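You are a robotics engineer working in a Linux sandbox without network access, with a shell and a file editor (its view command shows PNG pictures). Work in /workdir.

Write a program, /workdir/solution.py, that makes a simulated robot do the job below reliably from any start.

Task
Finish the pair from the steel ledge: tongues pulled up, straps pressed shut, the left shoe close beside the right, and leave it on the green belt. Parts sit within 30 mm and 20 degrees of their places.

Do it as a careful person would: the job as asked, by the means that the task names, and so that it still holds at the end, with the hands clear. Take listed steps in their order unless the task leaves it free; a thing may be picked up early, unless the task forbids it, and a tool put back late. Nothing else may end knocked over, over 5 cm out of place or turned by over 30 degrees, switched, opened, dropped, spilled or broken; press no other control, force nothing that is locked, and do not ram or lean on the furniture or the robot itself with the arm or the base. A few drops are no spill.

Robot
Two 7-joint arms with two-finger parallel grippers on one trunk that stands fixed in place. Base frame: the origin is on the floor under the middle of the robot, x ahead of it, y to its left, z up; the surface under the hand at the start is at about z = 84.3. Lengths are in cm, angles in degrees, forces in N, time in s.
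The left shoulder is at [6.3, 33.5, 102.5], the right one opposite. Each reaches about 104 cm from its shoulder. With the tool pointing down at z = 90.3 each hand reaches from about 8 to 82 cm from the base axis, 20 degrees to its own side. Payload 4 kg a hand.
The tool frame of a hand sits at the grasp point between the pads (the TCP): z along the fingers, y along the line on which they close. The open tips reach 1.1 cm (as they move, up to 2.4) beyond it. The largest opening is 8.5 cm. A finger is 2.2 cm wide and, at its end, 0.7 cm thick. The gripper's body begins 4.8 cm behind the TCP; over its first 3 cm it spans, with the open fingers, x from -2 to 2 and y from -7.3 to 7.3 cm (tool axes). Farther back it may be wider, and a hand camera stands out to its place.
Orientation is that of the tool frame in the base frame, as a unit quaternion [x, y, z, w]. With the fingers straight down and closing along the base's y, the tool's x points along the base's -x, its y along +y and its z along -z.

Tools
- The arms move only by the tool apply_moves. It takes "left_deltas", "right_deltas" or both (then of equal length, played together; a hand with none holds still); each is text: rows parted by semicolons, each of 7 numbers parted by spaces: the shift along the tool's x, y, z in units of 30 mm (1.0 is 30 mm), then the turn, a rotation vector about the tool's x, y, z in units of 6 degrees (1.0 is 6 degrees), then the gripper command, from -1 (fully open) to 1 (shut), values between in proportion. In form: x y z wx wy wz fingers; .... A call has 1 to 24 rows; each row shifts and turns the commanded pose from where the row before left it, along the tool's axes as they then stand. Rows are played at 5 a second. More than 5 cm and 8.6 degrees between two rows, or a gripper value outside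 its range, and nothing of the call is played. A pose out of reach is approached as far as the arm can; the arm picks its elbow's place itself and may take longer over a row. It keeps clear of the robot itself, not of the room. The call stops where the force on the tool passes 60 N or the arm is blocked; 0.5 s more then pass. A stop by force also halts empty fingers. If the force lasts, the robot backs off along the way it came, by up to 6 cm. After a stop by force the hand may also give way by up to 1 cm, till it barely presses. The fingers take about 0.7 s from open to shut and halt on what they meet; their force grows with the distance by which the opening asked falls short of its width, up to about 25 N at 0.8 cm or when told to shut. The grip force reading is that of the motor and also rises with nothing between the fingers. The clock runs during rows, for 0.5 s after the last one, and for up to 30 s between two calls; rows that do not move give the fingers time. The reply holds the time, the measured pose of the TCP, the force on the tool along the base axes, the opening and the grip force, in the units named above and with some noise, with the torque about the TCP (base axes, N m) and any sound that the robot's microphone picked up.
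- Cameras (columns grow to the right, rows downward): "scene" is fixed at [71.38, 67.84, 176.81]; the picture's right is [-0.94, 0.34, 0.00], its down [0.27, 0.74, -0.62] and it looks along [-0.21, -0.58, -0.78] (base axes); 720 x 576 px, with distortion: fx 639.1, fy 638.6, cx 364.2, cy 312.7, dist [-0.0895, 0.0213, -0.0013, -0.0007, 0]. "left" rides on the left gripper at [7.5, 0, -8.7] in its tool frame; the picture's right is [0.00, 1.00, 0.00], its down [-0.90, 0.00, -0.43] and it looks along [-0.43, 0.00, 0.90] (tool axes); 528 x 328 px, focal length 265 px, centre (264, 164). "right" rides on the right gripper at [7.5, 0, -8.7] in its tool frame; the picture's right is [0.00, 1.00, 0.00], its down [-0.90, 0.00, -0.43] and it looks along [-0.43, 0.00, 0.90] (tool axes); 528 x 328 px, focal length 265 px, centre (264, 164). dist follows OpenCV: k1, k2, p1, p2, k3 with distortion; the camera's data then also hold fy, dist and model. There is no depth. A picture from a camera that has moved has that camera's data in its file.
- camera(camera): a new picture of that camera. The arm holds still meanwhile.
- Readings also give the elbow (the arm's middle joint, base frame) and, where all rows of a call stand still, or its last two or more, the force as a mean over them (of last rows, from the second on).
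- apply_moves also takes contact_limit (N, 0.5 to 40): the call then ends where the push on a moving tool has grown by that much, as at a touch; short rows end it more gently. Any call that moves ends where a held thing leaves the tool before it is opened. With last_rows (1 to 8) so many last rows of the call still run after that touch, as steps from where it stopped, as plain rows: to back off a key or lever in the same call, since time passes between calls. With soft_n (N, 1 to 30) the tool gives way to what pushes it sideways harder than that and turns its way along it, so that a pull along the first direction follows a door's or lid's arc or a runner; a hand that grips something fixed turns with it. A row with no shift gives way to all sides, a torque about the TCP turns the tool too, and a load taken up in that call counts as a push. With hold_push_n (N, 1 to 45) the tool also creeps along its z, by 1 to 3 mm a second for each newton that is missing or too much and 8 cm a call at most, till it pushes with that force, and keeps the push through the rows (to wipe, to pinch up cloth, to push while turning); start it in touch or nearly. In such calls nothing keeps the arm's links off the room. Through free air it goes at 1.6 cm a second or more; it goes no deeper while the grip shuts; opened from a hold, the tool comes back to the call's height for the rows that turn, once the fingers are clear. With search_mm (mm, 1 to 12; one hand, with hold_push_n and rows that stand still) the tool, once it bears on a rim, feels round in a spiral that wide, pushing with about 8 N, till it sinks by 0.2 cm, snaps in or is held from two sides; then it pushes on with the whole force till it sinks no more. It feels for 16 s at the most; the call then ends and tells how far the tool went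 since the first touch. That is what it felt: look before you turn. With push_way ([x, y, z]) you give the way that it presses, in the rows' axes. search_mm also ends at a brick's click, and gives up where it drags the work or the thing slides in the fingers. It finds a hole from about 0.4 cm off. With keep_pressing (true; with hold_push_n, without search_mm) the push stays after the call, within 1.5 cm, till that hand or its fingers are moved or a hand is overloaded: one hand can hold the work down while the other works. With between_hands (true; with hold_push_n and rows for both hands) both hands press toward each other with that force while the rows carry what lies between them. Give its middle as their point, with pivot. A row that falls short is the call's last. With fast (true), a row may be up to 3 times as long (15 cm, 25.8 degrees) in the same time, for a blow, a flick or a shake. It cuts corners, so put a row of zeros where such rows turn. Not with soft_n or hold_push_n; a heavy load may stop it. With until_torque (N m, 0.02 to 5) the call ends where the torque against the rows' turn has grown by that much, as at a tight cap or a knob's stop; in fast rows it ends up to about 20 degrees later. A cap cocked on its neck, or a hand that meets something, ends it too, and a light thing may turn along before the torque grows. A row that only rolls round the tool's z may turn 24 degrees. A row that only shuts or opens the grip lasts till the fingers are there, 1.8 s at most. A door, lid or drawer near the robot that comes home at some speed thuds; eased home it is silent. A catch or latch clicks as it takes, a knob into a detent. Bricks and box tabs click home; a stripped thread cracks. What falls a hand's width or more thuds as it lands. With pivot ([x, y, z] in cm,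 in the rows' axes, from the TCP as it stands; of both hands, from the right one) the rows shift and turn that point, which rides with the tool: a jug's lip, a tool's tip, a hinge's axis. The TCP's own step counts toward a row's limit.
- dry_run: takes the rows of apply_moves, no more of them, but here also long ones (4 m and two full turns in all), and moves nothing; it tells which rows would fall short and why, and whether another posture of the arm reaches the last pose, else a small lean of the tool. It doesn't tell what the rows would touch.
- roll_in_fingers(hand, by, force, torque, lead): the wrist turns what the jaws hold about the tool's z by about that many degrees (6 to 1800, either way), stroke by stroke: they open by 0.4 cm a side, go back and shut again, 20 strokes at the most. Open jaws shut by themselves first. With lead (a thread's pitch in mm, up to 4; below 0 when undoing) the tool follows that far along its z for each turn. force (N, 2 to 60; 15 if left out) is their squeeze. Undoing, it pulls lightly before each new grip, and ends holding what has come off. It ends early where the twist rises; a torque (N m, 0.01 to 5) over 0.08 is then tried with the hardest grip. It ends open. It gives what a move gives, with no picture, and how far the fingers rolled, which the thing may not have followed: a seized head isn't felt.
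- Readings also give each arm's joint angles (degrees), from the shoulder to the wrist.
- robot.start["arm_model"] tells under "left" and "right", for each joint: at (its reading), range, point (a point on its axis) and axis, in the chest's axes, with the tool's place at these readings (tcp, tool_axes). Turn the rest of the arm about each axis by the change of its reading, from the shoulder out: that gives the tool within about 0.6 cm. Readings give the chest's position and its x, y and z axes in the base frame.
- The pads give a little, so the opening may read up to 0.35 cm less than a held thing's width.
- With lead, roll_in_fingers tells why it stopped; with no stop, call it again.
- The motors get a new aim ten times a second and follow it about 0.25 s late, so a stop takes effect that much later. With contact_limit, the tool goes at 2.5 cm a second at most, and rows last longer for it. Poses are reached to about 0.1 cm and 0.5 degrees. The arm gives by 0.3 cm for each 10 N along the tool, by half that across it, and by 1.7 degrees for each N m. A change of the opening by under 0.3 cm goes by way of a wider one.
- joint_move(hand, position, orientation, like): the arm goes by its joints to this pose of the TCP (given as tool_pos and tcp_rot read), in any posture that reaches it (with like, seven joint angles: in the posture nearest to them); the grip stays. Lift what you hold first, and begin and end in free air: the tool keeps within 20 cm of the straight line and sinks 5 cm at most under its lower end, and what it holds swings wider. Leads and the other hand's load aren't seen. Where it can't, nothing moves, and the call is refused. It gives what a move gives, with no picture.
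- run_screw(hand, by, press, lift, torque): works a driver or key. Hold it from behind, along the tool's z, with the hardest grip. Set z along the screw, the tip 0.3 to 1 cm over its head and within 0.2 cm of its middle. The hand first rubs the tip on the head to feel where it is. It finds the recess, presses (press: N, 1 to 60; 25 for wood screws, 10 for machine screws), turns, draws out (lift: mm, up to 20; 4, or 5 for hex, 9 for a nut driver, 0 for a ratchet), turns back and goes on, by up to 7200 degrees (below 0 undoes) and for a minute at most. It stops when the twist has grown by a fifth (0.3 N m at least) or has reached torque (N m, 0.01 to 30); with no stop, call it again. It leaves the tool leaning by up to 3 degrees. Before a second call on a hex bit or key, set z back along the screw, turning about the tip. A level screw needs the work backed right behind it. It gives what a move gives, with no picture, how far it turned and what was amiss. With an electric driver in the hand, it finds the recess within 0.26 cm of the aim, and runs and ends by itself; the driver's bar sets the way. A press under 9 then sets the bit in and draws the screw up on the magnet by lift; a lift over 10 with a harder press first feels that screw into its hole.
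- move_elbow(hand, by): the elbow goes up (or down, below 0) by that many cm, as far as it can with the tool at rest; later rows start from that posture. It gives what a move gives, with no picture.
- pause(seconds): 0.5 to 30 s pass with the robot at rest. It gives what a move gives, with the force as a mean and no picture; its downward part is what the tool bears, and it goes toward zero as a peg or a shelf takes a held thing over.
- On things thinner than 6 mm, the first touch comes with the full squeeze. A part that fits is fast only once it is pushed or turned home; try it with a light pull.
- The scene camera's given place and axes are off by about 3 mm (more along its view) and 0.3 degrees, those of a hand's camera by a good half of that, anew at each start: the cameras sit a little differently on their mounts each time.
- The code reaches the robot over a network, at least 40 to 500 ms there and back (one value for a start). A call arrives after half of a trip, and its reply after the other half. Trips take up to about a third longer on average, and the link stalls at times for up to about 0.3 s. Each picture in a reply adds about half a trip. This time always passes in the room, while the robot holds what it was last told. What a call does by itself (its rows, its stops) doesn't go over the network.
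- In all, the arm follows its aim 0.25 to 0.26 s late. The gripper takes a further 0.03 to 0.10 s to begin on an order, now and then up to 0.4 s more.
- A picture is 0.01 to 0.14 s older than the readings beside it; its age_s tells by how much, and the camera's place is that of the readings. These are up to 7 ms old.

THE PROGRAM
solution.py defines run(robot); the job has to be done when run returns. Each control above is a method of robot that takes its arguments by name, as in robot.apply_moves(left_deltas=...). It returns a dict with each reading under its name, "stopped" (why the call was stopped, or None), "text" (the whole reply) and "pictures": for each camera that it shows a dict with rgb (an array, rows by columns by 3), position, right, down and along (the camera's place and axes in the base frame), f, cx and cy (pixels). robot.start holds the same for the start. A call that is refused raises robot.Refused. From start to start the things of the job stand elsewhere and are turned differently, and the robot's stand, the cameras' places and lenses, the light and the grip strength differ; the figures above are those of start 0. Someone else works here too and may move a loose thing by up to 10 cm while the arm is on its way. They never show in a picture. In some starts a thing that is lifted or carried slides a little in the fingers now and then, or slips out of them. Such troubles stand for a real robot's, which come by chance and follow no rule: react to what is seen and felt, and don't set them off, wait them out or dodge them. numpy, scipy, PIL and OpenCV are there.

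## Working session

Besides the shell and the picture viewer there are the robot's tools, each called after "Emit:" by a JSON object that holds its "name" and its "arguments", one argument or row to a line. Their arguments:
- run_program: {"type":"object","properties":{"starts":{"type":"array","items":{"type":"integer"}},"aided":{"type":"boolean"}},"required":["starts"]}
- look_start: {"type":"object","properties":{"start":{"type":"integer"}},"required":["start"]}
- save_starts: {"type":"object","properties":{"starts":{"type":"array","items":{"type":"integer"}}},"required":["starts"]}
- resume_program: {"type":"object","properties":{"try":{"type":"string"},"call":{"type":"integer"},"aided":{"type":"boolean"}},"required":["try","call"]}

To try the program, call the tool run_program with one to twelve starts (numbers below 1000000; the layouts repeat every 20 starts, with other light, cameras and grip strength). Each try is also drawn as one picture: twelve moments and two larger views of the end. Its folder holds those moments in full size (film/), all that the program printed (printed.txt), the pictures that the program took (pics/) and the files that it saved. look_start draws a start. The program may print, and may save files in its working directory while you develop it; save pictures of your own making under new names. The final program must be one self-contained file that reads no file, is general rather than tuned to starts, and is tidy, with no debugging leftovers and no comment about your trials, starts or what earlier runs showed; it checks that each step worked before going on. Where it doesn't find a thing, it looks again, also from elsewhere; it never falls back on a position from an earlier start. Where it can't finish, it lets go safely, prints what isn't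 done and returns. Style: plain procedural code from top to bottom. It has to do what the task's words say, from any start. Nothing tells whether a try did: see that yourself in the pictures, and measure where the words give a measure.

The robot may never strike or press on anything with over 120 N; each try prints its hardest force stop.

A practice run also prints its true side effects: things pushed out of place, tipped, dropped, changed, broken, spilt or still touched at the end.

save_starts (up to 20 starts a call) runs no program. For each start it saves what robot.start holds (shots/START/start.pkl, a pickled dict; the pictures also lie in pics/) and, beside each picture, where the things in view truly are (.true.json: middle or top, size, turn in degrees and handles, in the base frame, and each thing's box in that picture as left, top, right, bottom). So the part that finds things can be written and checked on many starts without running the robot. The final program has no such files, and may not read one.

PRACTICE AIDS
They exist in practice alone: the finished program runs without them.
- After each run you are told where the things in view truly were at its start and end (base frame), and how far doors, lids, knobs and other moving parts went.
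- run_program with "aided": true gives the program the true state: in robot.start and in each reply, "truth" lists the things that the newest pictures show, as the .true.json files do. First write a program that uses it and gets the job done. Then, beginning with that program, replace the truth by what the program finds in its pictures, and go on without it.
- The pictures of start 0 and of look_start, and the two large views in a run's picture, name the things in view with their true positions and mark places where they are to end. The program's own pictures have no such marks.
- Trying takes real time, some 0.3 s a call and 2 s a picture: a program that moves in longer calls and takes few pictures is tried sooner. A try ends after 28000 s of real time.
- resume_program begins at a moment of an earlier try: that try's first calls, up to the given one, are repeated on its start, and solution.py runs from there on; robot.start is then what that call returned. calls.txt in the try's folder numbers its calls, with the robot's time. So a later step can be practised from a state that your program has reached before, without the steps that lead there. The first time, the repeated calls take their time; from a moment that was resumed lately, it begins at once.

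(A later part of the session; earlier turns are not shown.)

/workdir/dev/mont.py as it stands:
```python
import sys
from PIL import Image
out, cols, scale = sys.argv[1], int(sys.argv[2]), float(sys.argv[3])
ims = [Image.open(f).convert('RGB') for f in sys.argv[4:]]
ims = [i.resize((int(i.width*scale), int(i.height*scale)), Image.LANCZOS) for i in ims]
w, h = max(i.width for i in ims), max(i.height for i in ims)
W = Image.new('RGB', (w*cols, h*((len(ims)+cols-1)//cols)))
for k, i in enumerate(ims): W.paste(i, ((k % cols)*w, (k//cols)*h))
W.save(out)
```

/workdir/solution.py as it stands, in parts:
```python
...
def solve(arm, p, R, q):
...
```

```bash
cd /workdir; cat > dev/main.py <<'EOF'
"""Finishes a pair of shoes: tongues up, straps shut, side by side on the green belt.

A shoe's pose is [x, y, z, yaw]: the point under its middle and its turn. In the shoe's own
axes x runs to its right, y to its toe and z up. Lengths are in cm, angles in degrees.
"""
import math

import cv2
import numpy as np
from scipy.interpolate import CubicSpline
from scipy.spatial.transform import Rotation as Rot

# The station.
BELT_Z = 84.3
LEDGE_Z = BELT_Z + 0.7
BELT_WIDTH = 50.0
TRAVEL_Z = LEDGE_Z + 23.0
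POSTS = np.array([[-5.6, 0.0], [6.0, 33.0], [6.0, -33.0]])  # the robot's mast and the feet of its arms

# The hand, in the tool's axes.
OPEN, SHUT = -1.0, 1.0
CAMERA = np.array([7.5, 0.0, -8.7])
FINGER_EDGE = np.array([1.1, 0.0, 2.4])  # the edge of the shut fingertips on the camera's side
FACING_TOE = Rot.from_matrix([[0, 1, 0], [1, 0, 0], [0, 0, -1]])

# The shoe. The collar's half runs from its front tip to the heel: x, y, z, radius.
COLLAR_HALF = np.array([
    [1.58, -1.34, 8.34, 0.20], [1.90, -2.44, 8.50, 0.25], [2.22, -3.49, 8.23, 0.31], [2.41, -4.57, 7.83, 0.36],
    [2.40, -5.76, 7.56, 0.40], [2.25, -6.90, 7.64, 0.41], [1.89, -7.94, 7.98, 0.42], [1.37, -8.70, 8.43, 0.42],
    [0.77, -9.21, 8.81, 0.42], [0.00, -9.39, 9.02, 0.42]])
COLLAR = CubicSpline(np.linspace(0, 1, 19), np.vstack([COLLAR_HALF, COLLAR_HALF[-2::-1] * [-1, 1, 1, 1]]))(
    np.linspace(0, 1, 61))
UPPER = np.array([[x, y, z] for y, z, half in
                  ((1.5, 6.8, 1.6), (3.5, 5.8, 2.0), (5.5, 4.9, 2.2), (7.5, 4.3, 1.6), (8.8, 3.9, 0.7))
                  for x in (-half, 0, half)])
SOLE = np.array([[side * x, y, 2.0] for side in (-1, 1) for x, y in
                 ((0.8, 10.5), (2.3, 9.2), (3.4, 7.3), (4.0, 5.0), (3.8, 2.0), (3.3, -2.0), (3.3, -5.5),
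                  (2.8, -8.3), (1.3, -10.1))])
SPINE = np.array([[0.0, y, 0.0] for y in np.linspace(-7.0, 6.6, 9)])
HALF_WIDTH = 4.3
TONGUE_HINGE = np.array([0.0, -0.9, 8.1])
TONGUE_RIM = np.array([[x, -3.3 - 0.19 * x * x, 9.44 - 0.19 * x * x] for x in np.linspace(-1.4, 1.4, 9)])
LABEL_SHUT = np.array([[3.45, -0.8, 6.0], [3.6, -1.0, 5.4]])  # the strap's orange label, on a right shoe
LABEL_OPEN = np.array([[4.7, -0.45, 6.5], [5.1, -0.3, 6.9], [5.2, 0.0, 7.6], [5.0, 0.35, 8.3]])
GRIP_POINT = np.array([0.35, -0.7, 5.7])  # midway between the strap's end and the shoe's other side
OUTWARD = {'left': -1.0, 'right': 1.0}

# The job.
PAIR_SPACING = 10.0
PAIR_YAW = -90.0  # toes away from the robot, as the finished pairs stand
TONGUE_UP = -7.0  # the least angle that counts as pulled up; 0 is its place, -55 is pushed in
FAR_VIEW, NEAR_VIEW = 28.0, 19.0


def wrap(angle):
    return (angle + 180.0) % 360.0 - 180.0


def placed(pose, points):
    """Points of a shoe in the base frame; pose may hold many poses."""
    pose, points = np.asarray(pose, float)[..., None, :], np.asarray(points, float)
    c, s = np.cos(np.radians(pose[..., 3])), np.sin(np.radians(pose[..., 3]))
    x, y, z = points[..., 0], points[..., 1], points[..., 2]
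    return np.stack([pose[..., 0] + c * x - s * y, pose[..., 1] + s * x + c * y, pose[..., 2] + z], -1)


def near(pose, other, distance, angle):
    return np.linalg.norm(pose[:2] - other[:2]) < distance and abs(wrap(pose[3] - other[3])) < angle


def gap(poses, other):
    """The least room between a shoe at any of these poses and another shoe."""
    apart = placed(poses, SPINE)[..., None, :2] - placed(other, SPINE)[:, :2]
    return np.linalg.norm(apart, axis=-1).min() - 2 * HALF_WIDTH


# ---------------------------------------------------------------- pictures

def prepared(picture):
    """The picture with the colour maps that the searches use."""
    pic = dict(picture)
    for key in ('position', 'right', 'down', 'along'):
        pic[key] = np.asarray(pic[key], float)
    r, g, b = cv2.split(cv2.GaussianBlur(np.asarray(pic['rgb'], np.float32), (0, 0), 0.6))
    pic['orange'] = np.maximum(r - np.maximum(g, b), 0)
    pic['mask'] = ((r - np.maximum(1.3 * g, b)) / (r + 25) > 0.13).astype(np.float32)
    pic['green'] = ((g - r > 12 + 0.1 * g) & (g > 1.03 * b)).astype(np.float32)
    pic['bright'] = (r + g + b) / 3
    pic['colour'] = np.maximum(np.maximum(r, g), b) - np.minimum(np.minimum(r, g), b)
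    return pic


def distort(pic, x, y):
    k1, k2, p1, p2, k3 = pic.get('dist', np.zeros(5))
    r2 = np.minimum(x * x + y * y, 1.5)
    s = 1 + r2 * (k1 + r2 * (k2 + r2 * k3))
    return x * s + 2 * p1 * x * y + p2 * (r2 + 2 * x * x), y * s + p1 * (r2 + 2 * y * y) + 2 * p2 * x * y


def project(pic, points):
    """The pixels of points, and how many pixels one cm spans there."""
    d = points - pic['position']
    depth = np.maximum(d @ pic['along'], 1.0)
    x, y = distort(pic, d @ pic['right'] / depth, d @ pic['down'] / depth)
    pixels = np.stack([pic['cx'] - 0.5 + pic['f'] * x, pic['cy'] - 0.5 + pic.get('fy', pic['f']) * y], -1)
    return pixels, pic['f'] / depth


def on_level(pic, pixel, z):
    """Where the ray through this pixel meets the level z."""
    u = (pixel[0] + 0.5 - pic['cx']) / pic['f']
    v = (pixel[1] + 0.5 - pic['cy']) / pic.get('fy', pic['f'])
    x, y = u, v
    for _ in range(4):
        bent_x, bent_y = distort(pic, x, y)
        x, y = x + u - bent_x, y + v - bent_y
    ray = pic['along'] + x * pic['right'] + y * pic['down']
    return pic['position'] + ray * (z - pic['position'][2]) / min(ray[2], -0.02)


def sample(image, pixels):
    flat = pixels.reshape(-1, pixels.shape[-2], 2).astype(np.float32)
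    return cv2.remap(image, flat[..., 0], flat[..., 1], cv2.INTER_LINEAR).reshape(pixels.shape[:-1])


def in_view(pic, pixels):
    rows, cols = pic['bright'].shape
    return (pixels[..., 0] > 3) & (pixels[..., 0] < cols - 4) & (pixels[..., 1] > 3) & (pixels[..., 1] < rows - 4)


def collar_outline(pic, pose, collar=COLLAR):
    """The collar's outer edge in the picture, the outward direction there, and the pixels per cm."""
    pixels, scale = project(pic, placed(pose, collar[:, :3]))
    along = np.gradient(pixels, axis=-2)
    out = np.stack([along[..., 1], -along[..., 0]], -1) / (np.linalg.norm(along, axis=-1, keepdims=True) + 1e-9)
    return pixels + out * (collar[:, 3] * scale)[..., None], out, scale


def collar_edges(pic, pose, reach):
    """Where the orange really ends, within reach of the collar's expected outer edge."""
    edge, out, scale = collar_outline(pic, pose)
    span = max(2.5, reach * scale.mean())
    steps = np.arange(-span - 2, span + 2.01, 0.5)
    lines = edge[:, None] + out[:, None] * steps[:, None]
    orange, mask = sample(pic['orange'], lines), sample(pic['mask'], lines)
    drop = (orange[:, 2:-6] - orange[:, 6:-2]) * (1.05 - mask[:, 8:])
    k = drop.argmax(1).clip(1, drop.shape[1] - 2)
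    i = np.arange(len(k))
    a, b, c = (orange[i, k + j + 2] - orange[i, k + j + 6] for j in (-1, 0, 1))
    shift = steps[k + 4] + 0.25 * np.clip((c - a) / np.maximum(2 * b - a - c, 1e-3), -2, 2)
    found = (drop[i, k] > 14) & (mask[i, k + 2] > 0.4) & in_view(pic, edge)
    return edge + out * shift[:, None], out, found, scale


def fit_collar(pic, pose, free_height=False):
    """The pose that lays the collar on its picture, and the share of its edge that agrees."""
    pose = np.array(pose, float)
    units = np.diag([1.0, 1.0, 1.0 if free_height else 0.0, 10.0])
    for reach in (0.9, 0.6, 0.4, 0.25, 0.25):
        seen, out, found, scale = collar_edges(pic, pose, reach)
        if found.sum() < 10:
            return pose, 0.0
        for _ in range(2):
            trials = pose + np.vstack([np.zeros(4), 0.01 * units])
            miss = ((collar_outline(pic, trials)[0] - seen) * out).sum(-1)
            slope = (miss[1:] - miss[0]) / 0.01
            weighted = slope * found / (1 + (miss[0] / max(0.6, 0.3 * reach * scale.mean())) ** 2)
            damping = 0.05 * scale.mean() ** 2 * np.eye(4)
            pose -= units @ np.linalg.solve(weighted @ slope.T + damping, weighted @ miss[0])
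    miss = ((collar_outline(pic, pose)[0] - seen) * out).sum(-1)
    return pose, float(np.mean(found * np.exp(-(miss / np.maximum(0.9, 0.13 * scale)) ** 2)))


def body_agrees(pic, pose):
    """From 0 to 1: how well a black upper on a white sole shows at this pose."""
    upper, sole = project(pic, placed(pose, UPPER))[0], project(pic, placed(pose, SOLE))[0]
    seen = in_view(pic, upper)
    if seen.sum() < 5:
        return 0.5
    bright, colour = sample(pic['bright'], upper)[seen], sample(pic['colour'], upper)[seen]
    level = np.median(bright)
    black = np.mean((bright < min(level + 25, 115)) & (colour < 14 + 0.2 * bright))
    white = np.sum((sample(pic['bright'], sole) > level + 55) & (sample(pic['colour'], sole) < 50))
    return 0.6 * black + 0.4 * min(1.0, white / 6)


def floor_under(x, belt_edge):
    return float(np.interp(x, [belt_edge + 1.0, belt_edge + 11.0], [LEDGE_Z, BELT_Z]))


def shoes_in(pic, belt_edge):
    """Every upright shoe in the picture as (score, pose), the best first."""
    count, labels, stats, centres = cv2.connectedComponentsWithStats(pic['mask'].astype(np.uint8))
    shifts = np.arange(-2.1, 2.2, 0.6)
    grid = np.array([[x, y, 0, yaw] for yaw in range(0, 360, 12) for x in shifts for y in shifts], float)
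    grid[:, :2] -= placed(grid * [0, 0, 0, 1], [[0, -6.0, 0]])[:, 0, :2]
    shoes = []
    for k in range(1, count):
        middle = on_level(pic, centres[k], LEDGE_Z + 7.5)
        scale = project(pic, middle)[1]
        if not (4 < stats[k, cv2.CC_STAT_AREA] / scale ** 2 < 70 and 5 < middle[0] < 110 and abs(middle[1]) < 80):
            continue
        blob = cv2.GaussianBlur((labels == k).astype(np.float32), (0, 0), 0.25 * scale)
        poses = grid + [middle[0], middle[1], floor_under(middle[0], belt_edge), 0]
        edge, out, _ = collar_outline(pic, poses, COLLAR[::2])
        match = (sample(blob, edge - out * 0.4 * scale) - sample(blob, edge + out * 0.6 * scale)).mean(1)
        match = match.reshape(-1, len(shifts) ** 2)
        fits = []
        for turn in np.argsort(-match.max(1))[:8]:
            pose = poses[turn * match.shape[1] + match[turn].argmax()]
            pose[2] = floor_under(pose[0], belt_edge)
            pose, share = fit_collar(pic, pose)
            fits.append((share * (0.4 + 0.6 * body_agrees(pic, pose)), pose))
        score, pose = max(fits, key=lambda fit: fit[0])
        if score > 0.5:
            shoes.append((score, np.array([*pose[:3], wrap(pose[3])])))
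    return sorted(shoes, key=lambda shoe: -shoe[0])


def tongue_angle(pic, pose):
    """The angle at which the tongue's orange rim shows best, or None where it doesn't show."""
    angles = np.arange(-58.0, 15.0)
    turns = Rot.from_euler('x', -angles[:, None], degrees=True).as_matrix()
    rims = (TONGUE_RIM - TONGUE_HINGE) @ turns.transpose(0, 2, 1) + TONGUE_HINGE
    orange = cv2.GaussianBlur(pic['orange'], (0, 0), 1.0)
    on, before = (sample(orange, project(pic, placed(pose, rims + [0, shift, 0]))[0]) for shift in (0.0, 0.6))
    match = (on - before).mean(1)
    return float(angles[match.argmax()]) if match.max() > 12 else None


def label_strength(pic, pose, side, spots):
    """How orange the picture is at the strongest of these places of the strap's label."""
    pixels, scale = project(pic, placed(pose, spots * [OUTWARD[side], 1, 1]))
    return float(sample(cv2.GaussianBlur(pic['orange'], (0, 0), 0.2 * scale.mean()), pixels).max())


def green_share(pic, xs):
    """For each distance x ahead of the robot, the share of the table's level that shows green."""
    x, y = np.meshgrid(xs, np.arange(-35.0, 35.0), indexing='ij')
    pixels = project(pic, np.stack([x, y, np.full_like(x, BELT_Z)], -1))[0]
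    seen = in_view(pic, pixels)
    return (sample(pic['green'], pixels) * seen).sum(1) / np.maximum(seen.sum(1), 15)


def belt_edge_in(pics):
    """The x of the belt's near edge, or None."""
    xs = np.arange(20.0, 115.0, 0.5)
    green = xs[np.max([green_share(pic, xs) for pic in pics], axis=0) > 0.25]
    stretch = max(np.split(green, np.flatnonzero(np.diff(green) > 4) + 1), key=len)
    return float(stretch[0]) if len(stretch) > 30 else None


# ---------------------------------------------------------------- the arms' reach

def arm_of(start, hand):
    model = start['arm_model'][hand]
    axes, chest = np.array(start['chest axes']), np.array(start['chest position'])
    joint_axes = np.array(model['axis']) @ axes
    return {'at': np.array(model['at']), 'low': np.array(model['range'])[:, 0], 'high': np.array(model['range'])[:, 1],
            'points': np.array(model['point']) @ axes + chest,
            'axes': joint_axes / np.linalg.norm(joint_axes, axis=1)[:, None],
            'tcp': np.array(model['tcp']) @ axes + chest, 'turn': (np.array(model['tool_axes']) @ axes).T}


def forward(arm, joints):
    """The tool's place and turn, and a point and the axis of each joint, at these joint angles."""
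    turn, shift = np.eye(3), np.zeros(3)
    points, axes = [], []
    steps = Rot.from_rotvec(arm['axes'] * (joints - arm['at'])[:, None], degrees=True).as_matrix()
    for point, axis, step in zip(arm['points'], arm['axes'], steps):
        points.append(turn @ point + shift)
        axes.append(turn @ axis)
        shift = shift + turn @ (point - step @ point)
        turn = turn @ step
    return turn @ arm['tcp'] + shift, turn @ arm['turn'], np.array(points), np.array(axes)


def posture_for(arm, target, joints):
    """Joint angles for a tool pose, elbow up, and their margin to the limits (below 0: out of reach)."""
    joints = np.array(joints, float)
    middle, half = (arm['high'] + arm['low']) / 2, (arm['high'] - arm['low']) / 2
    wanted = target[1].as_matrix()
    for step in range(40):
        tcp, turn, points, axes = forward(arm, joints)
        miss = np.concatenate([(target[0] - tcp) / 30, Rot.from_matrix(wanted @ turn.T).as_rotvec()])
        if step > 15 and np.linalg.norm(miss) < 1e-3:
            break
        jacobian = np.vstack([np.cross(axes, tcp - points).T / 30, axes.T])
        inverse = jacobian.T @ np.linalg.inv(jacobian @ jacobian.T + 1e-3 * np.eye(6))
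        change = inverse @ miss
        if step < 15:
            pull = -0.5 * ((joints - middle) / half) ** 9
            pull[:3] += 0.004 * np.cross(axes[:3], points[3] - points[:3])[:, 2]
            change += pull - inverse @ (jacobian @ pull)
        change *= min(1.0, 0.5 / (np.abs(change).max() + 1e-9))
        joints = np.clip(joints + np.degrees(change), arm['low'], arm['high'])
    if np.linalg.norm(miss) > 3e-3 or points[3, 2] < TRAVEL_Z + 5:
        return joints, -1.0
    wrist_room = np.linalg.norm(POSTS - points[5, :2], axis=1).min() - 11.0
    return joints, min((joints - arm['low']).min(), (arm['high'] - joints).min(), 4 * wrist_room)


def best_posture(arm, way):
    """The posture to begin a way of tool poses in, and the least margin along that way."""
    best = (None, -1.0)
    for roll in (-120.0, 0.0, 120.0):
        first, margin = posture_for(arm, way[0], [0, 25, 0, 85, 0, 70, roll])
        joints = first
        for target in way[1:]:
            if margin <= best[1]:
                break
            joints, next_margin = posture_for(arm, target, joints)
            margin = min(margin, next_margin)
        if margin > best[1]:
            best = (first, margin)
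    return best


def tool_at(pose, point, tilt):
    """The tool at a point of a shoe: fingers across it, camera on the toe's side, leaning back by tilt."""
    return placed(pose, [point])[0], Rot.from_euler('ZX', [pose[3], tilt], degrees=True) * FACING_TOE


def part_at(pose, point, tilt, part):
    """As tool_at, but with that part of the hand at the point."""
    position, turn = tool_at(pose, point, tilt)
    return position - turn.apply(part), turn


def view_of(pose, tilt, distance, aside=0.0):
    """The tool pose from which its camera looks down on the tongue and the strap."""
    slant = math.radians(tilt - 15)
    camera = [aside, -3.5 - distance * math.sin(slant), 8.5 + distance * math.cos(slant)]
    return part_at(pose, camera, tilt, CAMERA)


# ---------------------------------------------------------------- moving

def tool_now(rig, hand):
    return np.array(rig['reply'][hand + '_tool_pos']), Rot.from_quat(rig['reply'][hand + '_tcp_rot'])


def rows_along(begin, way, grip, step, turn_step):
    position, turn = begin
    rows = []
    for next_position, next_turn in way:
        twist = (turn.inv() * next_turn).as_rotvec(degrees=True)
        count = max(1, math.ceil(np.linalg.norm(next_position - position) / step),
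                    math.ceil(np.linalg.norm(twist) / turn_step))
        for _ in range(count):
            rows.append([*turn.inv().apply(next_position - position) / count / 3, *twist / count / 6, grip])
            turn = turn * Rot.from_rotvec(twist / count, degrees=True)
        position = next_position
    return rows


def rows_text(rows):
    return '; '.join(' '.join('%.4f' % value for value in row) for row in rows)


def play(rig, hand, rows, **options):
    """Plays the rows; False if they were stopped."""
    for first in range(0, len(rows), 24):
        rig['reply'] = rig['robot'].apply_moves(**{hand + '_deltas': rows_text(rows[first:first + 24])}, **options)
        if rig['reply']['stopped']:
            return False
    return True


def move(rig, hand, way, grip, step=3.5, turn_step=7.0, **options):
    """Moves the tool straight through these poses; True if it got to the last one."""
    rows = rows_along(tool_now(rig, hand), way, grip, step, turn_step) + [[0, 0, 0, 0, 0, 0, grip]] * 2
    if not play(rig, hand, rows, **options):
        return False
    position, turn = tool_now(rig, hand)
    return np.linalg.norm(position - way[-1][0]) < 0.7 and (turn.inv() * way[-1][1]).magnitude() < math.radians(3)


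def in_reach(rig, hand, way, grip):
    rows = rows_along(tool_now(rig, hand), way, grip, 100.0, 180.0)
    return 'short' not in rig['robot'].dry_run(**{hand + '_deltas': rows_text(rows)})['text']


def rise(rig, hand, z, grip):
    position, turn = tool_now(rig, hand)
    if position[2] < z - 0.5:
        move(rig, hand, [(np.array([position[0], position[1], z]), turn)], grip, step=2.5)


def swing(rig, hand, target, joints):
    """Takes the empty hand through free air to a pose, in this posture; True if it got there."""
    position, turn = tool_now(rig, hand)
    if np.abs(np.array(rig['reply'][hand + '_joint angles']) - joints).max() < 45 and \
            np.linalg.norm(target[0] - position) < 20 and position[2] > LEDGE_Z + 14:
        if move(rig, hand, [target], OPEN):
            return True
    rise(rig, hand, TRAVEL_Z, OPEN)
    try:
        rig['reply'] = rig['robot'].joint_move(hand=hand, position=[float(v) for v in target[0]],
                                               orientation=[float(v) for v in target[1].as_quat()],
                                               like=[float(v) for v in joints])
    except rig['robot'].Refused:
        return False
    return not rig['reply']['stopped'] and np.linalg.norm(tool_now(rig, hand)[0] - target[0]) < 1.5


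def park(rig, hand):
    """Takes a hand up and out to its own side."""
    if hand in rig['parked']:
        return
    joints = np.array([-40.0, 0.0, 0.0, 88.0, 0.0, 92.0, np.clip(rig['reply'][hand + '_joint angles'][6], -150, 150)])
    position, turn = forward(rig['arms'][hand], joints)[:2]
    if swing(rig, hand, (position, Rot.from_matrix(turn)), joints):
        rig['parked'].add(hand)


def send(rig, hand, target, joints):
    """As swing, with the other hand out of the way first."""
    park(rig, 'right' if hand == 'left' else 'left')
    rig['parked'].discard(hand)
    return swing(rig, hand, target, joints)


# ---------------------------------------------------------------- keeping track of the shoes

def take_picture(rig, camera):
    return prepared(rig['robot'].camera(camera=camera)['pictures'][camera])


def views_from_elsewhere(rig):
    """Yields pictures of the ledge and the belt: from the scene camera, then from the hands at several places."""
    park(rig, 'left')
    park(rig, 'right')
    yield take_picture(rig, 'scene')
    for hand, x, y in (('left', 38, 22), ('left', 54, 22), ('left', 38, 42),
                       ('right', 38, -8), ('right', 54, -8), ('right', 38, -28), ('right', 66, -12)):
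        target = tool_at([x, y, LEDGE_Z, -90.0], [0, 0, 34.0], 10.0)
        joints, margin = best_posture(rig['arms'][hand], [target])
        if margin > 0 and send(rig, hand, target, joints):
            yield take_picture(rig, hand)


def survey(rig):
    """Finds the belt, the two shoes on the ledge, and the shoes that are on the belt already."""
    pics = [prepared(picture) for picture in rig['robot'].start['pictures'].values()]
    more = views_from_elsewhere(rig)
    while True:
        edge = belt_edge_in(pics)
        if edge is not None:
            poses = []
            for _, pose in sorted((shoe for pic in pics for shoe in shoes_in(pic, edge)), key=lambda shoe: -shoe[0]):
                if not any(near(pose, known, 7, 181) for known in poses):
                    poses.append(pose)
            on_ledge = [pose for pose in poses if edge - 30 < pose[0] < edge + 6]
            if len(on_ledge) >= 2:
                rig['belt_edge'] = edge
                rig['pair'] = [{'pose': pose, 'side': None} for pose in on_ledge[:2]]
                rig['others'] = [{'pose': pose} for pose in poses if not any(pose is own for own in on_ledge[:2])]
                return
        pics.append(next(more, None))
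        if pics[-1] is None:
            raise RuntimeError('the belt and two shoes on the ledge were not found')


def track(rig, pic, closely=None):
    """Updates the known shoes from a picture and returns those that it shows."""
    known = rig['pair'] + rig['others']
    found = [pose for _, pose in shoes_in(pic, rig['belt_edge'])]
    distances = sorted((np.linalg.norm(shoe['pose'][:2] - pose[:2]), i, j)
                       for i, shoe in enumerate(known) for j, pose in enumerate(found))
    matched = {}
    for distance, i, j in distances:
        if i not in matched and j not in matched.values() and distance < (16 if i < 2 else 4):
            matched[i] = j
            if known[i] is closely or not near(known[i]['pose'], found[j], 2.5, 12):
                known[i]['pose'] = found[j]
    rig['others'] += [{'pose': pose} for j, pose in enumerate(found) if j not in matched.values()]
    return [known[i] for i in matched]


def look_at(rig, hand, shoe):
    """A picture from this hand that shows the shoe, whose pose it updates; None if it doesn't show."""
    pic = take_picture(rig, hand)
    return pic if any(seen is shoe for seen in track(rig, pic, shoe)) else None


def find_again(rig, shoe):
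    for pic in views_from_elsewhere(rig):
        if any(seen is shoe for seen in track(rig, pic, shoe)):
            return
    raise RuntimeError('a shoe is no longer to be found standing upright')


def approach(rig, shoe, plans_for):
    """Brings a hand over the shoe and takes a close look at it.

    plans_for(pose) lists the ways to do the next step, the best first, as (view's tilt, tool poses, details).
    Returns the hand, the view's tilt and details of the plan that it can reach, and the picture.
    """
    failed = []
    for _ in range(8):
        planned = shoe['pose'].copy()
        own = 'left' if planned[1] > 5 else 'right'
        choices = []
        for rank, (tilt, way, details) in enumerate(plans_for(planned)):
            views = [view_of(planned, tilt, FAR_VIEW), view_of(planned, tilt, NEAR_VIEW)]
            for hand in rig['arms']:
                if (hand, rank) not in failed:
                    joints, margin = best_posture(rig['arms'][hand], views + way)
                    if margin > 1:
                        merit = min(margin, 15) + 2 * (hand == own) + 3 * (hand not in rig['parked'])
                        choices.append((merit, hand, rank, joints, tilt, way, details))
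            if any(choice[0] >= 12 for choice in choices):
                break
        if not choices:
            raise RuntimeError('a shoe stands where neither hand can work on it')
        _, hand, rank, joints, tilt, way, details = max(choices, key=lambda choice: choice[0])
        if not send(rig, hand, view_of(planned, tilt, FAR_VIEW), joints):
            failed.append((hand, rank))
            continue
        if look_at(rig, hand, shoe) is None:
            find_again(rig, shoe)
            continue
        if not near(shoe['pose'], planned, 3, 10):
            failed = []
            continue
        seen = shoe['pose'].copy()
        if not move(rig, hand, [view_of(seen, tilt, NEAR_VIEW)], OPEN) or not in_reach(rig, hand, way, OPEN):
            failed.append((hand, rank))
            continue
        pic = look_at(rig, hand, shoe)
        if pic is not None and near(shoe['pose'], seen, 1.5, 5):
            return hand, tilt, details, pic
    raise RuntimeError('no hand got a steady look at a shoe')


# ---------------------------------------------------------------- tongues

def hook_ways(pose, tilt, extra=0.0):
    """Tool poses for the shut fingers: over the opening, in behind the tongue, up with it, and out."""
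    slope = math.tan(math.radians(tilt))

    def behind_tip(room, z):
        return part_at(pose, [0, -3.5 - room + (6.85 - z) * slope, z], tilt, FINGER_EDGE)

    def lifted(ahead, up):
        return part_at(pose, [0, -3.5 + 1.45 * slope + ahead, 5.4 + up], tilt, FINGER_EDGE)

    pull = [lifted(0.1, 0.05), lifted(0.25, 1.7), lifted(0.45 + extra, 2.8 + extra)]
    return behind_tip(-0.3, 11.0), [behind_tip(0.4, 8.0), behind_tip(0.5, 5.4)], pull, [lifted(-0.9, 2.8 + extra), lifted(-2.2, 7.0)]


def hook_plans(pose):
    for tilt in (25.0, 20.0, 15.0):
        over, down, pull, _ = hook_ways(pose, tilt)
        yield tilt, [over, down[-1], pull[-1]], None


def note_side(shoe, pic):
    """An open strap sticks out to the outer side, which tells a left shoe from a right one."""
    left, right = (label_strength(pic, shoe['pose'], side, LABEL_OPEN) for side in ('left', 'right'))
    if shoe['side'] is None and abs(left - right) > 4:
        shoe['side'] = 'left' if left > right else 'right'


def tongue_is_up(shoe, pic):
    angle = tongue_angle(pic, shoe['pose'])
    return angle is not None and angle >= TONGUE_UP


def pull_tongue(rig, shoe):
    for attempt in range(6):
        hand, tilt, _, pic = approach(rig, shoe, hook_plans)
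        note_side(shoe, pic)
        if tongue_is_up(shoe, pic):
            return
        over, down, pull, out = hook_ways(shoe['pose'], tilt, extra=min(0.2 * attempt, 0.5))
        if move(rig, hand, [over], SHUT, step=2.0, contact_limit=6) and \
                move(rig, hand, down, SHUT, step=0.6, contact_limit=6) and \
                move(rig, hand, pull, SHUT, step=0.3, contact_limit=10):
            move(rig, hand, out, SHUT, step=1.0)
        else:
            position, turn = tool_now(rig, hand)
            move(rig, hand, [(position - turn.apply([0, 0, 7.0]), turn)], SHUT, step=1.5)
        move(rig, hand, [view_of(shoe['pose'], tilt, NEAR_VIEW)], OPEN)
        pic = look_at(rig, hand, shoe)
        if pic is not None and tongue_is_up(shoe, pic):
            return
    raise RuntimeError('a tongue would not come up')


# ---------------------------------------------------------------- straps

def grip_at(pose, side, tilt, outward=0.0, up=0.0):
    return tool_at(pose, (GRIP_POINT + [outward, 0, up]) * [OUTWARD[side], 1, 1], tilt)


def squeeze(rig, hand):
    """Shuts the fingers; True if they hold something as wide as a shoe at its strap."""
    play(rig, hand, [[0, 0, 0, 0, 0, 0, grip] for grip in (-0.85, -0.7, -0.55, SHUT, SHUT, SHUT)])
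    return 6.3 < rig['reply'][hand + '_grip_width'] < 7.9


def let_go(rig, hand):
    """Opens the fingers and takes them straight up, clear of the shoes."""
    play(rig, hand, [[0, 0, 0, 0, 0, 0, OPEN]] * 3)
    rise(rig, hand, LEDGE_Z + 15, OPEN)


def strap_is_shut(shoe, pic):
    """A strap that has not caught springs out again, and its label with it."""
    shut, out = (label_strength(pic, shoe['pose'], shoe['side'], spots) for spots in (LABEL_SHUT, LABEL_OPEN))
    return shut > 4 and out < 0.4 * shut


def inspect(rig, hand, shoe, tilt):
    """A close picture from the strap's side, or None."""
    move(rig, hand, [view_of(shoe['pose'], tilt, NEAR_VIEW, 4.0 * OUTWARD[shoe['side']])], OPEN)
    return look_at(rig, hand, shoe)


def press_strap(rig, shoe):
    """One finger folds the strap down the shoe's side, then the two press it on."""
    side = shoe['side']

    def plans(pose):
        return [(tilt, [grip_at(pose, side, 0.0, 0.7, 6.0), grip_at(pose, side, 0.0)], None) for tilt in (20.0, 10.0)]

    for _ in range(4):
        hand, tilt, _, _ = approach(rig, shoe, plans)
        pose = shoe['pose']
        fold = [grip_at(pose, side, 0.0, outward, up) for outward, up in ((0.7, 2.8), (0.35, 1.8), (0.0, 0.8), (0.0, -STRAP_SLACK))]
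        if move(rig, hand, [grip_at(pose, side, 0.0, 0.7, 6.0)], OPEN) and \
                move(rig, hand, fold + [grip_at(pose, side, 0.0)], OPEN, step=0.6, contact_limit=7):
            squeeze(rig, hand)
        let_go(rig, hand)
        pic = inspect(rig, hand, shoe, tilt)
        if pic is not None and strap_is_shut(shoe, pic):
            return
    raise RuntimeError('the %s strap would not stay shut' % side)

STRAP_SLACK = 0.3

# ---------------------------------------------------------------- carrying

def beside(right):
    """The left shoe's pose beside a right shoe."""
    return np.array([*placed(right, [[-PAIR_SPACING, 0, 0]])[0], right[3]])


def on_belt(rig, pose, room):
    xs = placed(pose, SPINE)[:, 0] - rig['belt_edge']
    return HALF_WIDTH + room < xs.min() and xs.max() < BELT_WIDTH - HALF_WIDTH - room and abs(pose[1]) < 27


def suits_pair(rig, right):
    """Whether there is room on the belt, within reach, for a right shoe at this pose and a left one beside it."""
    both = np.array([right, beside(right)])
    return (abs(wrap(right[3] - PAIR_YAW)) < 15 and all(on_belt(rig, pose, 3.0) for pose in both) and
            all(gap(both, other['pose']) > 4 for other in rig['others']) and
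            all(max(best_posture(arm, [grip_at(pose, 'right', 10.0, up=3.0)])[1] for arm in rig['arms'].values()) > 12
                for pose in both))


def place_for_pair(rig):
    """The right shoe's place on the belt: near the middle, but within easy reach."""
    edge = rig['belt_edge']
    for y in (-5.0, -12.0, 2.0, -20.0, 10.0):
        for x in (np.clip(66.0, edge + 16.0, edge + 20.5), edge + 15.0):
            pose = np.array([x, y, BELT_Z, PAIR_YAW])
            if suits_pair(rig, pose):
                return pose
    raise RuntimeError('there is no free place on the belt within reach')


def route_poses(route):
    return np.vstack([np.linspace(a, b, 14) for a, b in zip(route, route[1:])])


def routes(rig, shoe, goal):
    """Routes of shoe poses to the goal, as (lift, poses): low ones round the other shoes first, then high ones."""
    begin = shoe['pose']
    obstacles = [other['pose'] for other in rig['pair'] + rig['others'] if other is not shoe]
    room = [min(1.5, gap(begin, other) - 0.1, gap(goal, other) - 0.1) for other in obstacles]
    short = wrap(goal[3] - begin[3])
    turns = [short] + ([short - math.copysign(360, short)] if abs(short) > 120 else [])
    vias = [(begin[:2] + goal[:2]) / 2] + [np.array([x, y]) for x in np.arange(begin[0] - 4, goal[0] + 6, 4.0)
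                                           for y in np.arange(-28.0, 42.0, 4.0)]
    vias.sort(key=lambda via: np.linalg.norm(via - begin[:2]) + np.linalg.norm(via - goal[:2]))
    low, high = [], []
    for turn in turns:
        end = np.array([*goal[:3], begin[3] + turn])
        high.append((12.0, [begin, (begin + end) / 2, end]))
        candidates = ([begin, np.array([*via, goal[2], begin[3] + a * turn]), np.array([*via, goal[2], begin[3] + b * turn]), end]
                      for via in vias for a, b in ((0.5, 0.5), (0, 0), (1, 1), (0, 1)))
        for route in candidates:
            poses = route_poses(route)
            if all(gap(poses, other) > least for other, least in zip(obstacles, room)):
                low.append((2.0, route))
                break
    return low + high


def carry_way(route, side, tilt, lift, count):
    """The tool's poses along a route, lifted."""
    z = max(route[0][2], route[-1][2])
    poses = [pose for a, b in zip(route, route[1:]) if not np.allclose(a, b)
             for pose in np.linspace(a, b, 2 + int(abs(b[3] - a[3]) / count))[1:]]
    return [grip_at([pose[0], pose[1], z, pose[3]], side, tilt, up=lift) for pose in poses]


def carry(rig, shoe, goal):
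    """Picks the shoe up by its strap and stands it at the goal, or wherever the carrying has to stop."""
    side = shoe['side']

    def plans(pose):
        for lift, route in routes(rig, shoe, goal):
            for view_tilt, tilt in ((20.0, 10.0), (10.0, 10.0), (10.0, 0.0)):
                way = [grip_at(pose, side, tilt)] + carry_way(route, side, tilt, lift, 45) + [grip_at(goal, side, tilt)]
                yield view_tilt, way, (tilt, lift, route)

    hand, view_tilt, (tilt, lift, route), _ = approach(rig, shoe, plans)
    pose = shoe['pose']
    route = [np.array([*pose[:3], route[0][3] + wrap(pose[3] - route[0][3])])] + route[1:]
    grip = grip_at(pose, side, tilt)
    if move(rig, hand, [grip_at(pose, side, tilt, up=6.0)], OPEN) and \
            move(rig, hand, [grip], OPEN, step=0.6, contact_limit=7) and squeeze(rig, hand):
        if move(rig, hand, [grip_at(pose, side, tilt, up=lift)], SHUT, step=1.0):
            move(rig, hand, carry_way(route, side, tilt, lift, 15), SHUT, step=2.0, turn_step=6.0)
        position, turn = tool_now(rig, hand)
        floor = floor_under(position[0], rig['belt_edge'])
        move(rig, hand, [(np.array([*position[:2], floor + GRIP_POINT[2] - 0.3]), turn)], SHUT, step=0.3, contact_limit=4)
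        toe = turn.apply([1.0, 0.0, 0.0])
        yaw = math.degrees(math.atan2(-toe[0], toe[1]))
        under = placed([*position[:2], floor, yaw], [GRIP_POINT * [-OUTWARD[side], -1, 0]])[0]
        shoe['pose'] = np.array([*under, yaw])
    let_go(rig, hand)
    return inspect(rig, hand, shoe, 25.0 if shoe['pose'][0] > 60 else view_tilt)


def stand_at(rig, shoe, goal_now, good):
    """Carries the shoe to goal_now() until good() holds."""
    for _ in range(6):
        track(rig, take_picture(rig, 'scene'))
        if carry(rig, shoe, goal_now()) is None:
            check(rig, shoe)
        if good():
            return
    raise RuntimeError('the %s shoe could not be stood at its place' % shoe['side'])


def check(rig, shoe):
    """Looks closely at a shoe; returns whether its tongue is up and whether its strap is shut."""
    for _ in range(3):
        hand, tilt, _, pic = approach(rig, shoe, lambda pose: [(tilt, [], None) for tilt in (25.0, 15.0)])
        up = tongue_is_up(shoe, pic)
        pic = inspect(rig, hand, shoe, tilt)
        if pic is not None:
            return up, strap_is_shut(shoe, pic)
    raise RuntimeError('the %s shoe could not be checked' % shoe['side'])


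# ---------------------------------------------------------------- the job

def name_shoes(rig):
    """The left and the right shoe."""
    first, second = rig['pair']
    for shoe, other in ((first, second), (second, first)):
        if shoe['side'] is None and other['side'] is not None:
            shoe['side'] = 'left' if other['side'] == 'right' else 'right'
    if {first['side'], second['side']} != {'left', 'right'}:
        raise RuntimeError('the left shoe could not be told from the right')
    return (first, second) if first['side'] == 'left' else (second, first)


def finish_pair(rig, todo):
    survey(rig)
    rig['pair'].sort(key=lambda shoe: shoe['pose'][1])
    for shoe in rig['pair']:
        pull_tongue(rig, shoe)
    todo.remove('tongues pulled up')

    left, right = name_shoes(rig)
    press_strap(rig, left)
    press_strap(rig, right)
    todo.remove('straps pressed shut')

    def paired():
        return near(left['pose'], beside(right['pose']), 1.2, 7) and on_belt(rig, left['pose'], 2.0)

    for _ in range(4):
        if not suits_pair(rig, right['pose']):
            stand_at(rig, right, lambda: place_for_pair(rig), lambda: suits_pair(rig, right['pose']))
        if not paired():
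            stand_at(rig, left, lambda: beside(right['pose']), paired)
        sound = True
        for shoe in (left, right):
            up, shut = check(rig, shoe)
            if not up:
                pull_tongue(rig, shoe)
            if not shut:
                press_strap(rig, shoe)
            sound = sound and up and shut
        if sound and paired() and on_belt(rig, right['pose'], 2.0):
            todo.clear()
            return
    raise RuntimeError('the pair did not pass its last check')


def run(robot):
    rig = {'robot': robot, 'reply': robot.start, 'parked': set(),
           'arms': {hand: arm_of(robot.start, hand) for hand in ('left', 'right')}}
    todo = ['tongues pulled up', 'straps pressed shut', 'left shoe beside the right', 'pair on the belt']
    try:
        finish_pair(rig, todo)
        print('The pair is finished and stands on the belt.')
    except (RuntimeError, robot.Refused) as trouble:
        print('Not done: %s (%s).' % (', '.join(todo), trouble))
    for hand in ('left', 'right'):
        rise(rig, hand, TRAVEL_Z, OPEN)
EOF
cat > dev/harness.py <<'EOF'

# ======== development harness
import time as _time
_LOG = []
def _log(*a):
    _LOG.append(' '.join(str(x) for x in a))
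    open('log.txt', 'w').write('\n'.join(_LOG) + '\n')
_T = {}
def _state():
    out = []
    for side in ('left', 'right'):
        t = _T.get(side + ' shoe of junior size')
        if t:
            out.append('%s %s %s t%s T%s S%s' % (side[0].upper(), t['centre'], t['yaw'], t['tilt'], _T.get(side + ' shoe tongue', {}).get('now'),
                       [_T.get(side + ' shoe strap' + k, {}).get('now') for k in (' root', ' middle', '')]))
    return ' | '.join(out)
class _Proxy:
    def __init__(self, r):
        self._r, self.start, self.Refused, self.last, self.n = r, r.start, r.Refused, '', 0
        for t in r.start.get('truth') or []: _T[t['name']] = t
    def __getattr__(self, name):
        def f(**kw):
            self.n += 1
            try:
                r = getattr(self._r, name)(**kw)
            except self.Refused as e:
                _log(self.n, name, 'REFUSED', e); raise
            for t in r.get('truth') or []: _T[t['name']] = t
            hand = kw.get('hand') or kw.get('camera') or ('left' if 'left_deltas' in kw else 'right')
            msg = ''
            if hand + '_tool_pos' in r:
                extra = [l for l in r['text'].split('\n') if not l.startswith(('left_', 'right_', 'chest', 'time', 'left joints', 'right joints'))]
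                msg = 't%.0f %s F%s w%.2f g%.0f %s %s' % (r['time_s'], r[hand + '_tool_pos'], r[hand + '_contact_force'], r[hand + '_grip_width'], r[hand + '_grip_force'],
                       [int(v) for v in r[hand + '_joint angles']] if name == 'joint_move' else '', ('!! %s %s' % (r['stopped'], extra)) if extra or r['stopped'] else '')
            elif name == 'dry_run': msg = r['text'] if 'short' not in r['text'] else '!! ' + r['text']
            _log(self.n, name, hand, msg)
            s = _state()
            if s != self.last: _log('      true', s); self.last = s
            return r
        return f
def _wrap(name, show):
    inner = globals()[name]
    def f(*a, **k):
        if show is None: _log('>>', name, [x.get('side') for x in a if isinstance(x, dict) and 'side' in x])
        r = inner(*a, **k)
        if show is not None: _log('   ', name, show(r, *a))
        else: _log('<<', name, _state())
        return r
    globals()[name] = f
for _n in ('pull_tongue', 'press_strap', 'carry', 'check', 'find_again'): _wrap(_n, None)
_wrap('tongue_angle', lambda r, *a: r)
_wrap('label_strength', lambda r, pic, pose, side, spots: '%s %s %.1f' % (side, 'shut' if spots is LABEL_SHUT else 'open', r))
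_wrap('shoes_in', lambda r, *a: [(round(float(s), 2), p.round(2).tolist()) for s, p in r])
_wrap('belt_edge_in', lambda r, *a: r)
_wrap('approach', lambda r, *a: (r[0], r[1], r[2] and (r[2][0], r[2][1], [np.round(p, 1).tolist() for p in r[2][2]])))
_run = run
def run(robot):
    t0 = _time.process_time()
    _run(_Proxy(robot))
    _log('cpu', _time.process_time() - t0)
EOF
cat dev/main.py dev/harness.py > solution.py; python3 -c "import solution"
```

```text
(no output)
```

Emit:
{"name": "run_program", "arguments": {
  "starts": [0,1],
  "aided": true
}}

```text
start 0: the program ran to its end; ended at 170 s after 92 calls; force stops 0; side effects: none; picture: runs/008_start0/film.png
truly, at the start (base frame, cm): green belt top [70.0, -5.0, 84.3], turned -90.0 degrees; left shoe of junior size middle [37.0, 26.0, 89.7], turned 38.0 degrees; right shoe of junior size middle [33.7, -6.6, 89.7], turned 156.0 degrees; left shoe strap middle [33.0, 23.2, 93.2], turned to 32.0 degrees (shut 0.0, open 57.0); right shoe strap root middle [33.9, -6.9, 93.1], turned to 2.7 degrees (shut 0.0, open 28.0); left shoe strap middle middle [34.8, 24.9, 93.5], turned to 28.8 degrees (shut 0.0, open 54.0); left shoe strap root middle [37.0, 26.4, 93.2], turned to 7.6 degrees (shut 0.0, open 33.0); left shoe tongue middle [38.3, 24.5, 92.2], turned to -55.0 degrees (shut 0.0, open -55.0); right shoe tongue middle [34.6, -4.8, 92.2], turned to -55.0 degrees (shut 0.0, open -55.0); right shoe strap middle middle [31.5, -5.7, 92.9], turned to 11.0 degrees (shut 0.0, open 36.0); paper wad middle [33.2, -8.1, 88.5], turned 157.0 degrees; right shoe strap middle [29.9, -4.3, 91.5], turned to 20.0 degrees (shut 0.0, open 45.0); paper wad middle [35.9, 27.3, 88.5], turned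 38.0 degrees
truly, at the end (base frame, cm): left shoe of junior size middle [65.4, 4.9, 89.0], turned -90.0 degrees; right shoe of junior size middle [65.4, -5.1, 89.0], turned -90.0 degrees; left shoe tongue middle [63.2, 4.9, 93.1], turned to 10.7 degrees (shut 0.0, open -55.0); left shoe strap root middle [65.6, 4.7, 92.4], turned to 0.1 degrees (shut 0.0, open 33.0); left shoe strap middle middle [65.4, 7.3, 91.8], turned to 1.2 degrees (shut 0.0, open 54.0); right shoe tongue middle [63.1, -5.1, 92.9], turned to 2.8 degrees (shut 0.0, open -55.0); left shoe strap middle [64.5, 8.4, 89.9], turned to -2.6 degrees (shut 0.0, open 57.0); right shoe strap root middle [65.6, -4.9, 92.4], turned to -0.3 degrees (shut 0.0, open 28.0); right shoe strap middle middle [65.3, -7.5, 91.8], turned to -0.9 degrees (shut 0.0, open 36.0); paper wad middle [67.1, 5.0, 87.8], turned -90.0 degrees; right shoe strap middle [64.4, -8.7, 89.9], turned to 5.1 degrees (shut 0.0, open 45.0); paper wad middle [67.0, -5.0, 87.8], turned -89.0 degrees
truly, parts that move: left shoe strap turns from 0 (shut) to 57 (open) degrees: 32 at the start, -3 to 32 on the way, -2.6 at the end; right shoe strap root turns from 0 (shut) to 28 (open) degrees: 2.7 at the start, -1.1 to 2.9 on the way, -0.3 at the end; left shoe strap middle turns from 0 (shut) to 54 (open) degrees: 28.8 at the start, 0.9 to 28.8 on the way, 1.2 at the end; left shoe strap root turns from 0 (shut) to 33 (open) degrees: 7.6 at the start, -0.5 to 7.6 on the way, 0.1 at the end; left shoe tongue turns from 0 (shut) to -55 (open) degrees: -55 at the start, -55 to 10.7 on the way, 10.7 at the end; right shoe tongue turns from 0 (shut) to -55 (open) degrees: -55 at the start, -55 to 2.8 on the way, 2.8 at the end; right shoe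 strap middle turns from 0 (shut) to 36 (open) degrees: 11 at the start, -0.9 to 11 on the way, -0.9 at the end; right shoe strap turns from 0 (shut) to 45 (open) degrees: 20 at the start, 0.3 to 20 on the way, 5.1 at the end
Not done: left shoe beside the right, pair on the belt (deltas must be text of numbers, spaces and semicolons).

start 1: the program ran to its end; ended at 0 s after 0 calls; force stops 0; side effects: none; picture: runs/008_start1/film.png
truly, at the start (base frame, cm): green belt top [80.0, 0.0, 84.3], turned -90.0 degrees; left shoe of junior size middle [42.0, 33.0, 89.7], turned 145.0 degrees; right shoe of junior size middle [48.4, 9.6, 89.7], turned 57.0 degrees; left shoe strap middle middle [43.7, 31.3, 93.5], turned to 28.8 degrees (shut 0.0, open 54.0); left shoe strap root middle [41.6, 33.0, 93.2], turned to 7.6 degrees (shut 0.0, open 33.0); left shoe strap middle [45.9, 30.0, 93.2], turned to 32.0 degrees (shut 0.0, open 57.0); left shoe tongue middle [43.1, 34.7, 92.2], turned to -55.0 degrees (shut 0.0, open -55.0); paper wad middle [41.1, 31.7, 88.5], turned 146.0 degrees; right shoe strap root middle [48.1, 9.5, 93.1], turned to 2.7 degrees (shut 0.0, open 28.0); right shoe tongue middle [50.1, 8.5, 92.2], turned to -55.0 degrees (shut 0.0, open -55.0); right shoe strap middle middle [49.7, 11.7, 92.9], turned to 11.0 degrees (shut 0.0, open 36.0); right shoe strap middle [51.3, 13.0, 91.5], turned to 20.0 degrees (shut 0.0, open 45.0); paper wad middle [47.0, 10.4, 88.5], turned 58.0 degrees; finished right shoe tongue middle [73.2, 54.2, 92.8], turned to -0.0 degrees (shut 0.0, open -55.0); finished right shoe strap middle [74.2, 50.5, 89.9], turned to 0.1 degrees (shut 0.0, open 47.0); finished right shoe strap middle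 middle [75.2, 51.6, 91.8], turned to -0.0 degrees (shut 0.0, open 45.0)
truly, at the end (base frame, cm): green belt top [80.0, 0.0, 84.3], turned -90.0 degrees; left shoe of junior size middle [42.0, 33.0, 89.7], turned 145.0 degrees; right shoe of junior size middle [48.4, 9.6, 89.7], turned 57.0 degrees; left shoe strap middle middle [43.7, 31.3, 93.5], turned to 28.8 degrees (shut 0.0, open 54.0); left shoe strap root middle [41.6, 33.0, 93.2], turned to 7.6 degrees (shut 0.0, open 33.0); left shoe strap middle [45.9, 30.0, 93.2], turned to 32.0 degrees (shut 0.0, open 57.0); left shoe tongue middle [43.1, 34.7, 92.2], turned to -55.0 degrees (shut 0.0, open -55.0); paper wad middle [41.1, 31.7, 88.5], turned 146.0 degrees; right shoe strap root middle [48.1, 9.5, 93.1], turned to 2.7 degrees (shut 0.0, open 28.0); right shoe tongue middle [50.1, 8.5, 92.2], turned to -55.0 degrees (shut 0.0, open -55.0); right shoe strap middle middle [49.7, 11.7, 92.9], turned to 11.0 degrees (shut 0.0, open 36.0); right shoe strap middle [51.3, 13.0, 91.5], turned to 20.0 degrees (shut 0.0, open 45.0); paper wad middle [47.0, 10.4, 88.5], turned 58.0 degrees; finished right shoe tongue middle [73.2, 54.2, 92.8], turned to -0.0 degrees (shut 0.0, open -55.0); finished right shoe strap middle [74.2, 50.5, 89.9], turned to 0.1 degrees (shut 0.0, open 47.0); finished right shoe strap middle middle [75.2, 51.6, 91.8], turned to -0.0 degrees (shut 0.0, open 45.0)
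truly, parts that move: left shoe strap middle turns from 0 (shut) to 54 (open) degrees: 28.8 at the start, 28.8 to 28.8 on the way, 28.8 at the end; left shoe strap root turns from 0 (shut) to 33 (open) degrees: 7.6 at the start, 7.6 to 7.6 on the way, 7.6 at the end; left shoe strap turns from 0 (shut) to 57 (open) degrees: 32 at the start, 32 to 32 on the way, 32 at the end; left shoe tongue turns from 0 (shut) to -55 (open) degrees: -55 at the start, -55 to -55 on the way, -55 at the end; right shoe strap root turns from 0 (shut) to 28 (open) degrees: 2.7 at the start, 2.7 to 2.7 on the way, 2.7 at the end; right shoe tongue turns from 0 (shut) to -55 (open) degrees: -55 at the start, -55 to -55 on the way, -55 at the end; right shoe strap middle turns from 0 (shut) to 36 (open) degrees: 11 at the start, 11 to 11 on the way, 11 at the end; right shoe strap turns from 0 (shut) to 45 (open) degrees: 20 at the start, 20 to 20 on the way, 20 at the end
Not done: tongues pulled up, straps pressed shut, left shoe beside the right, pair on the belt (a shoe stands where neither hand can work on it).
```

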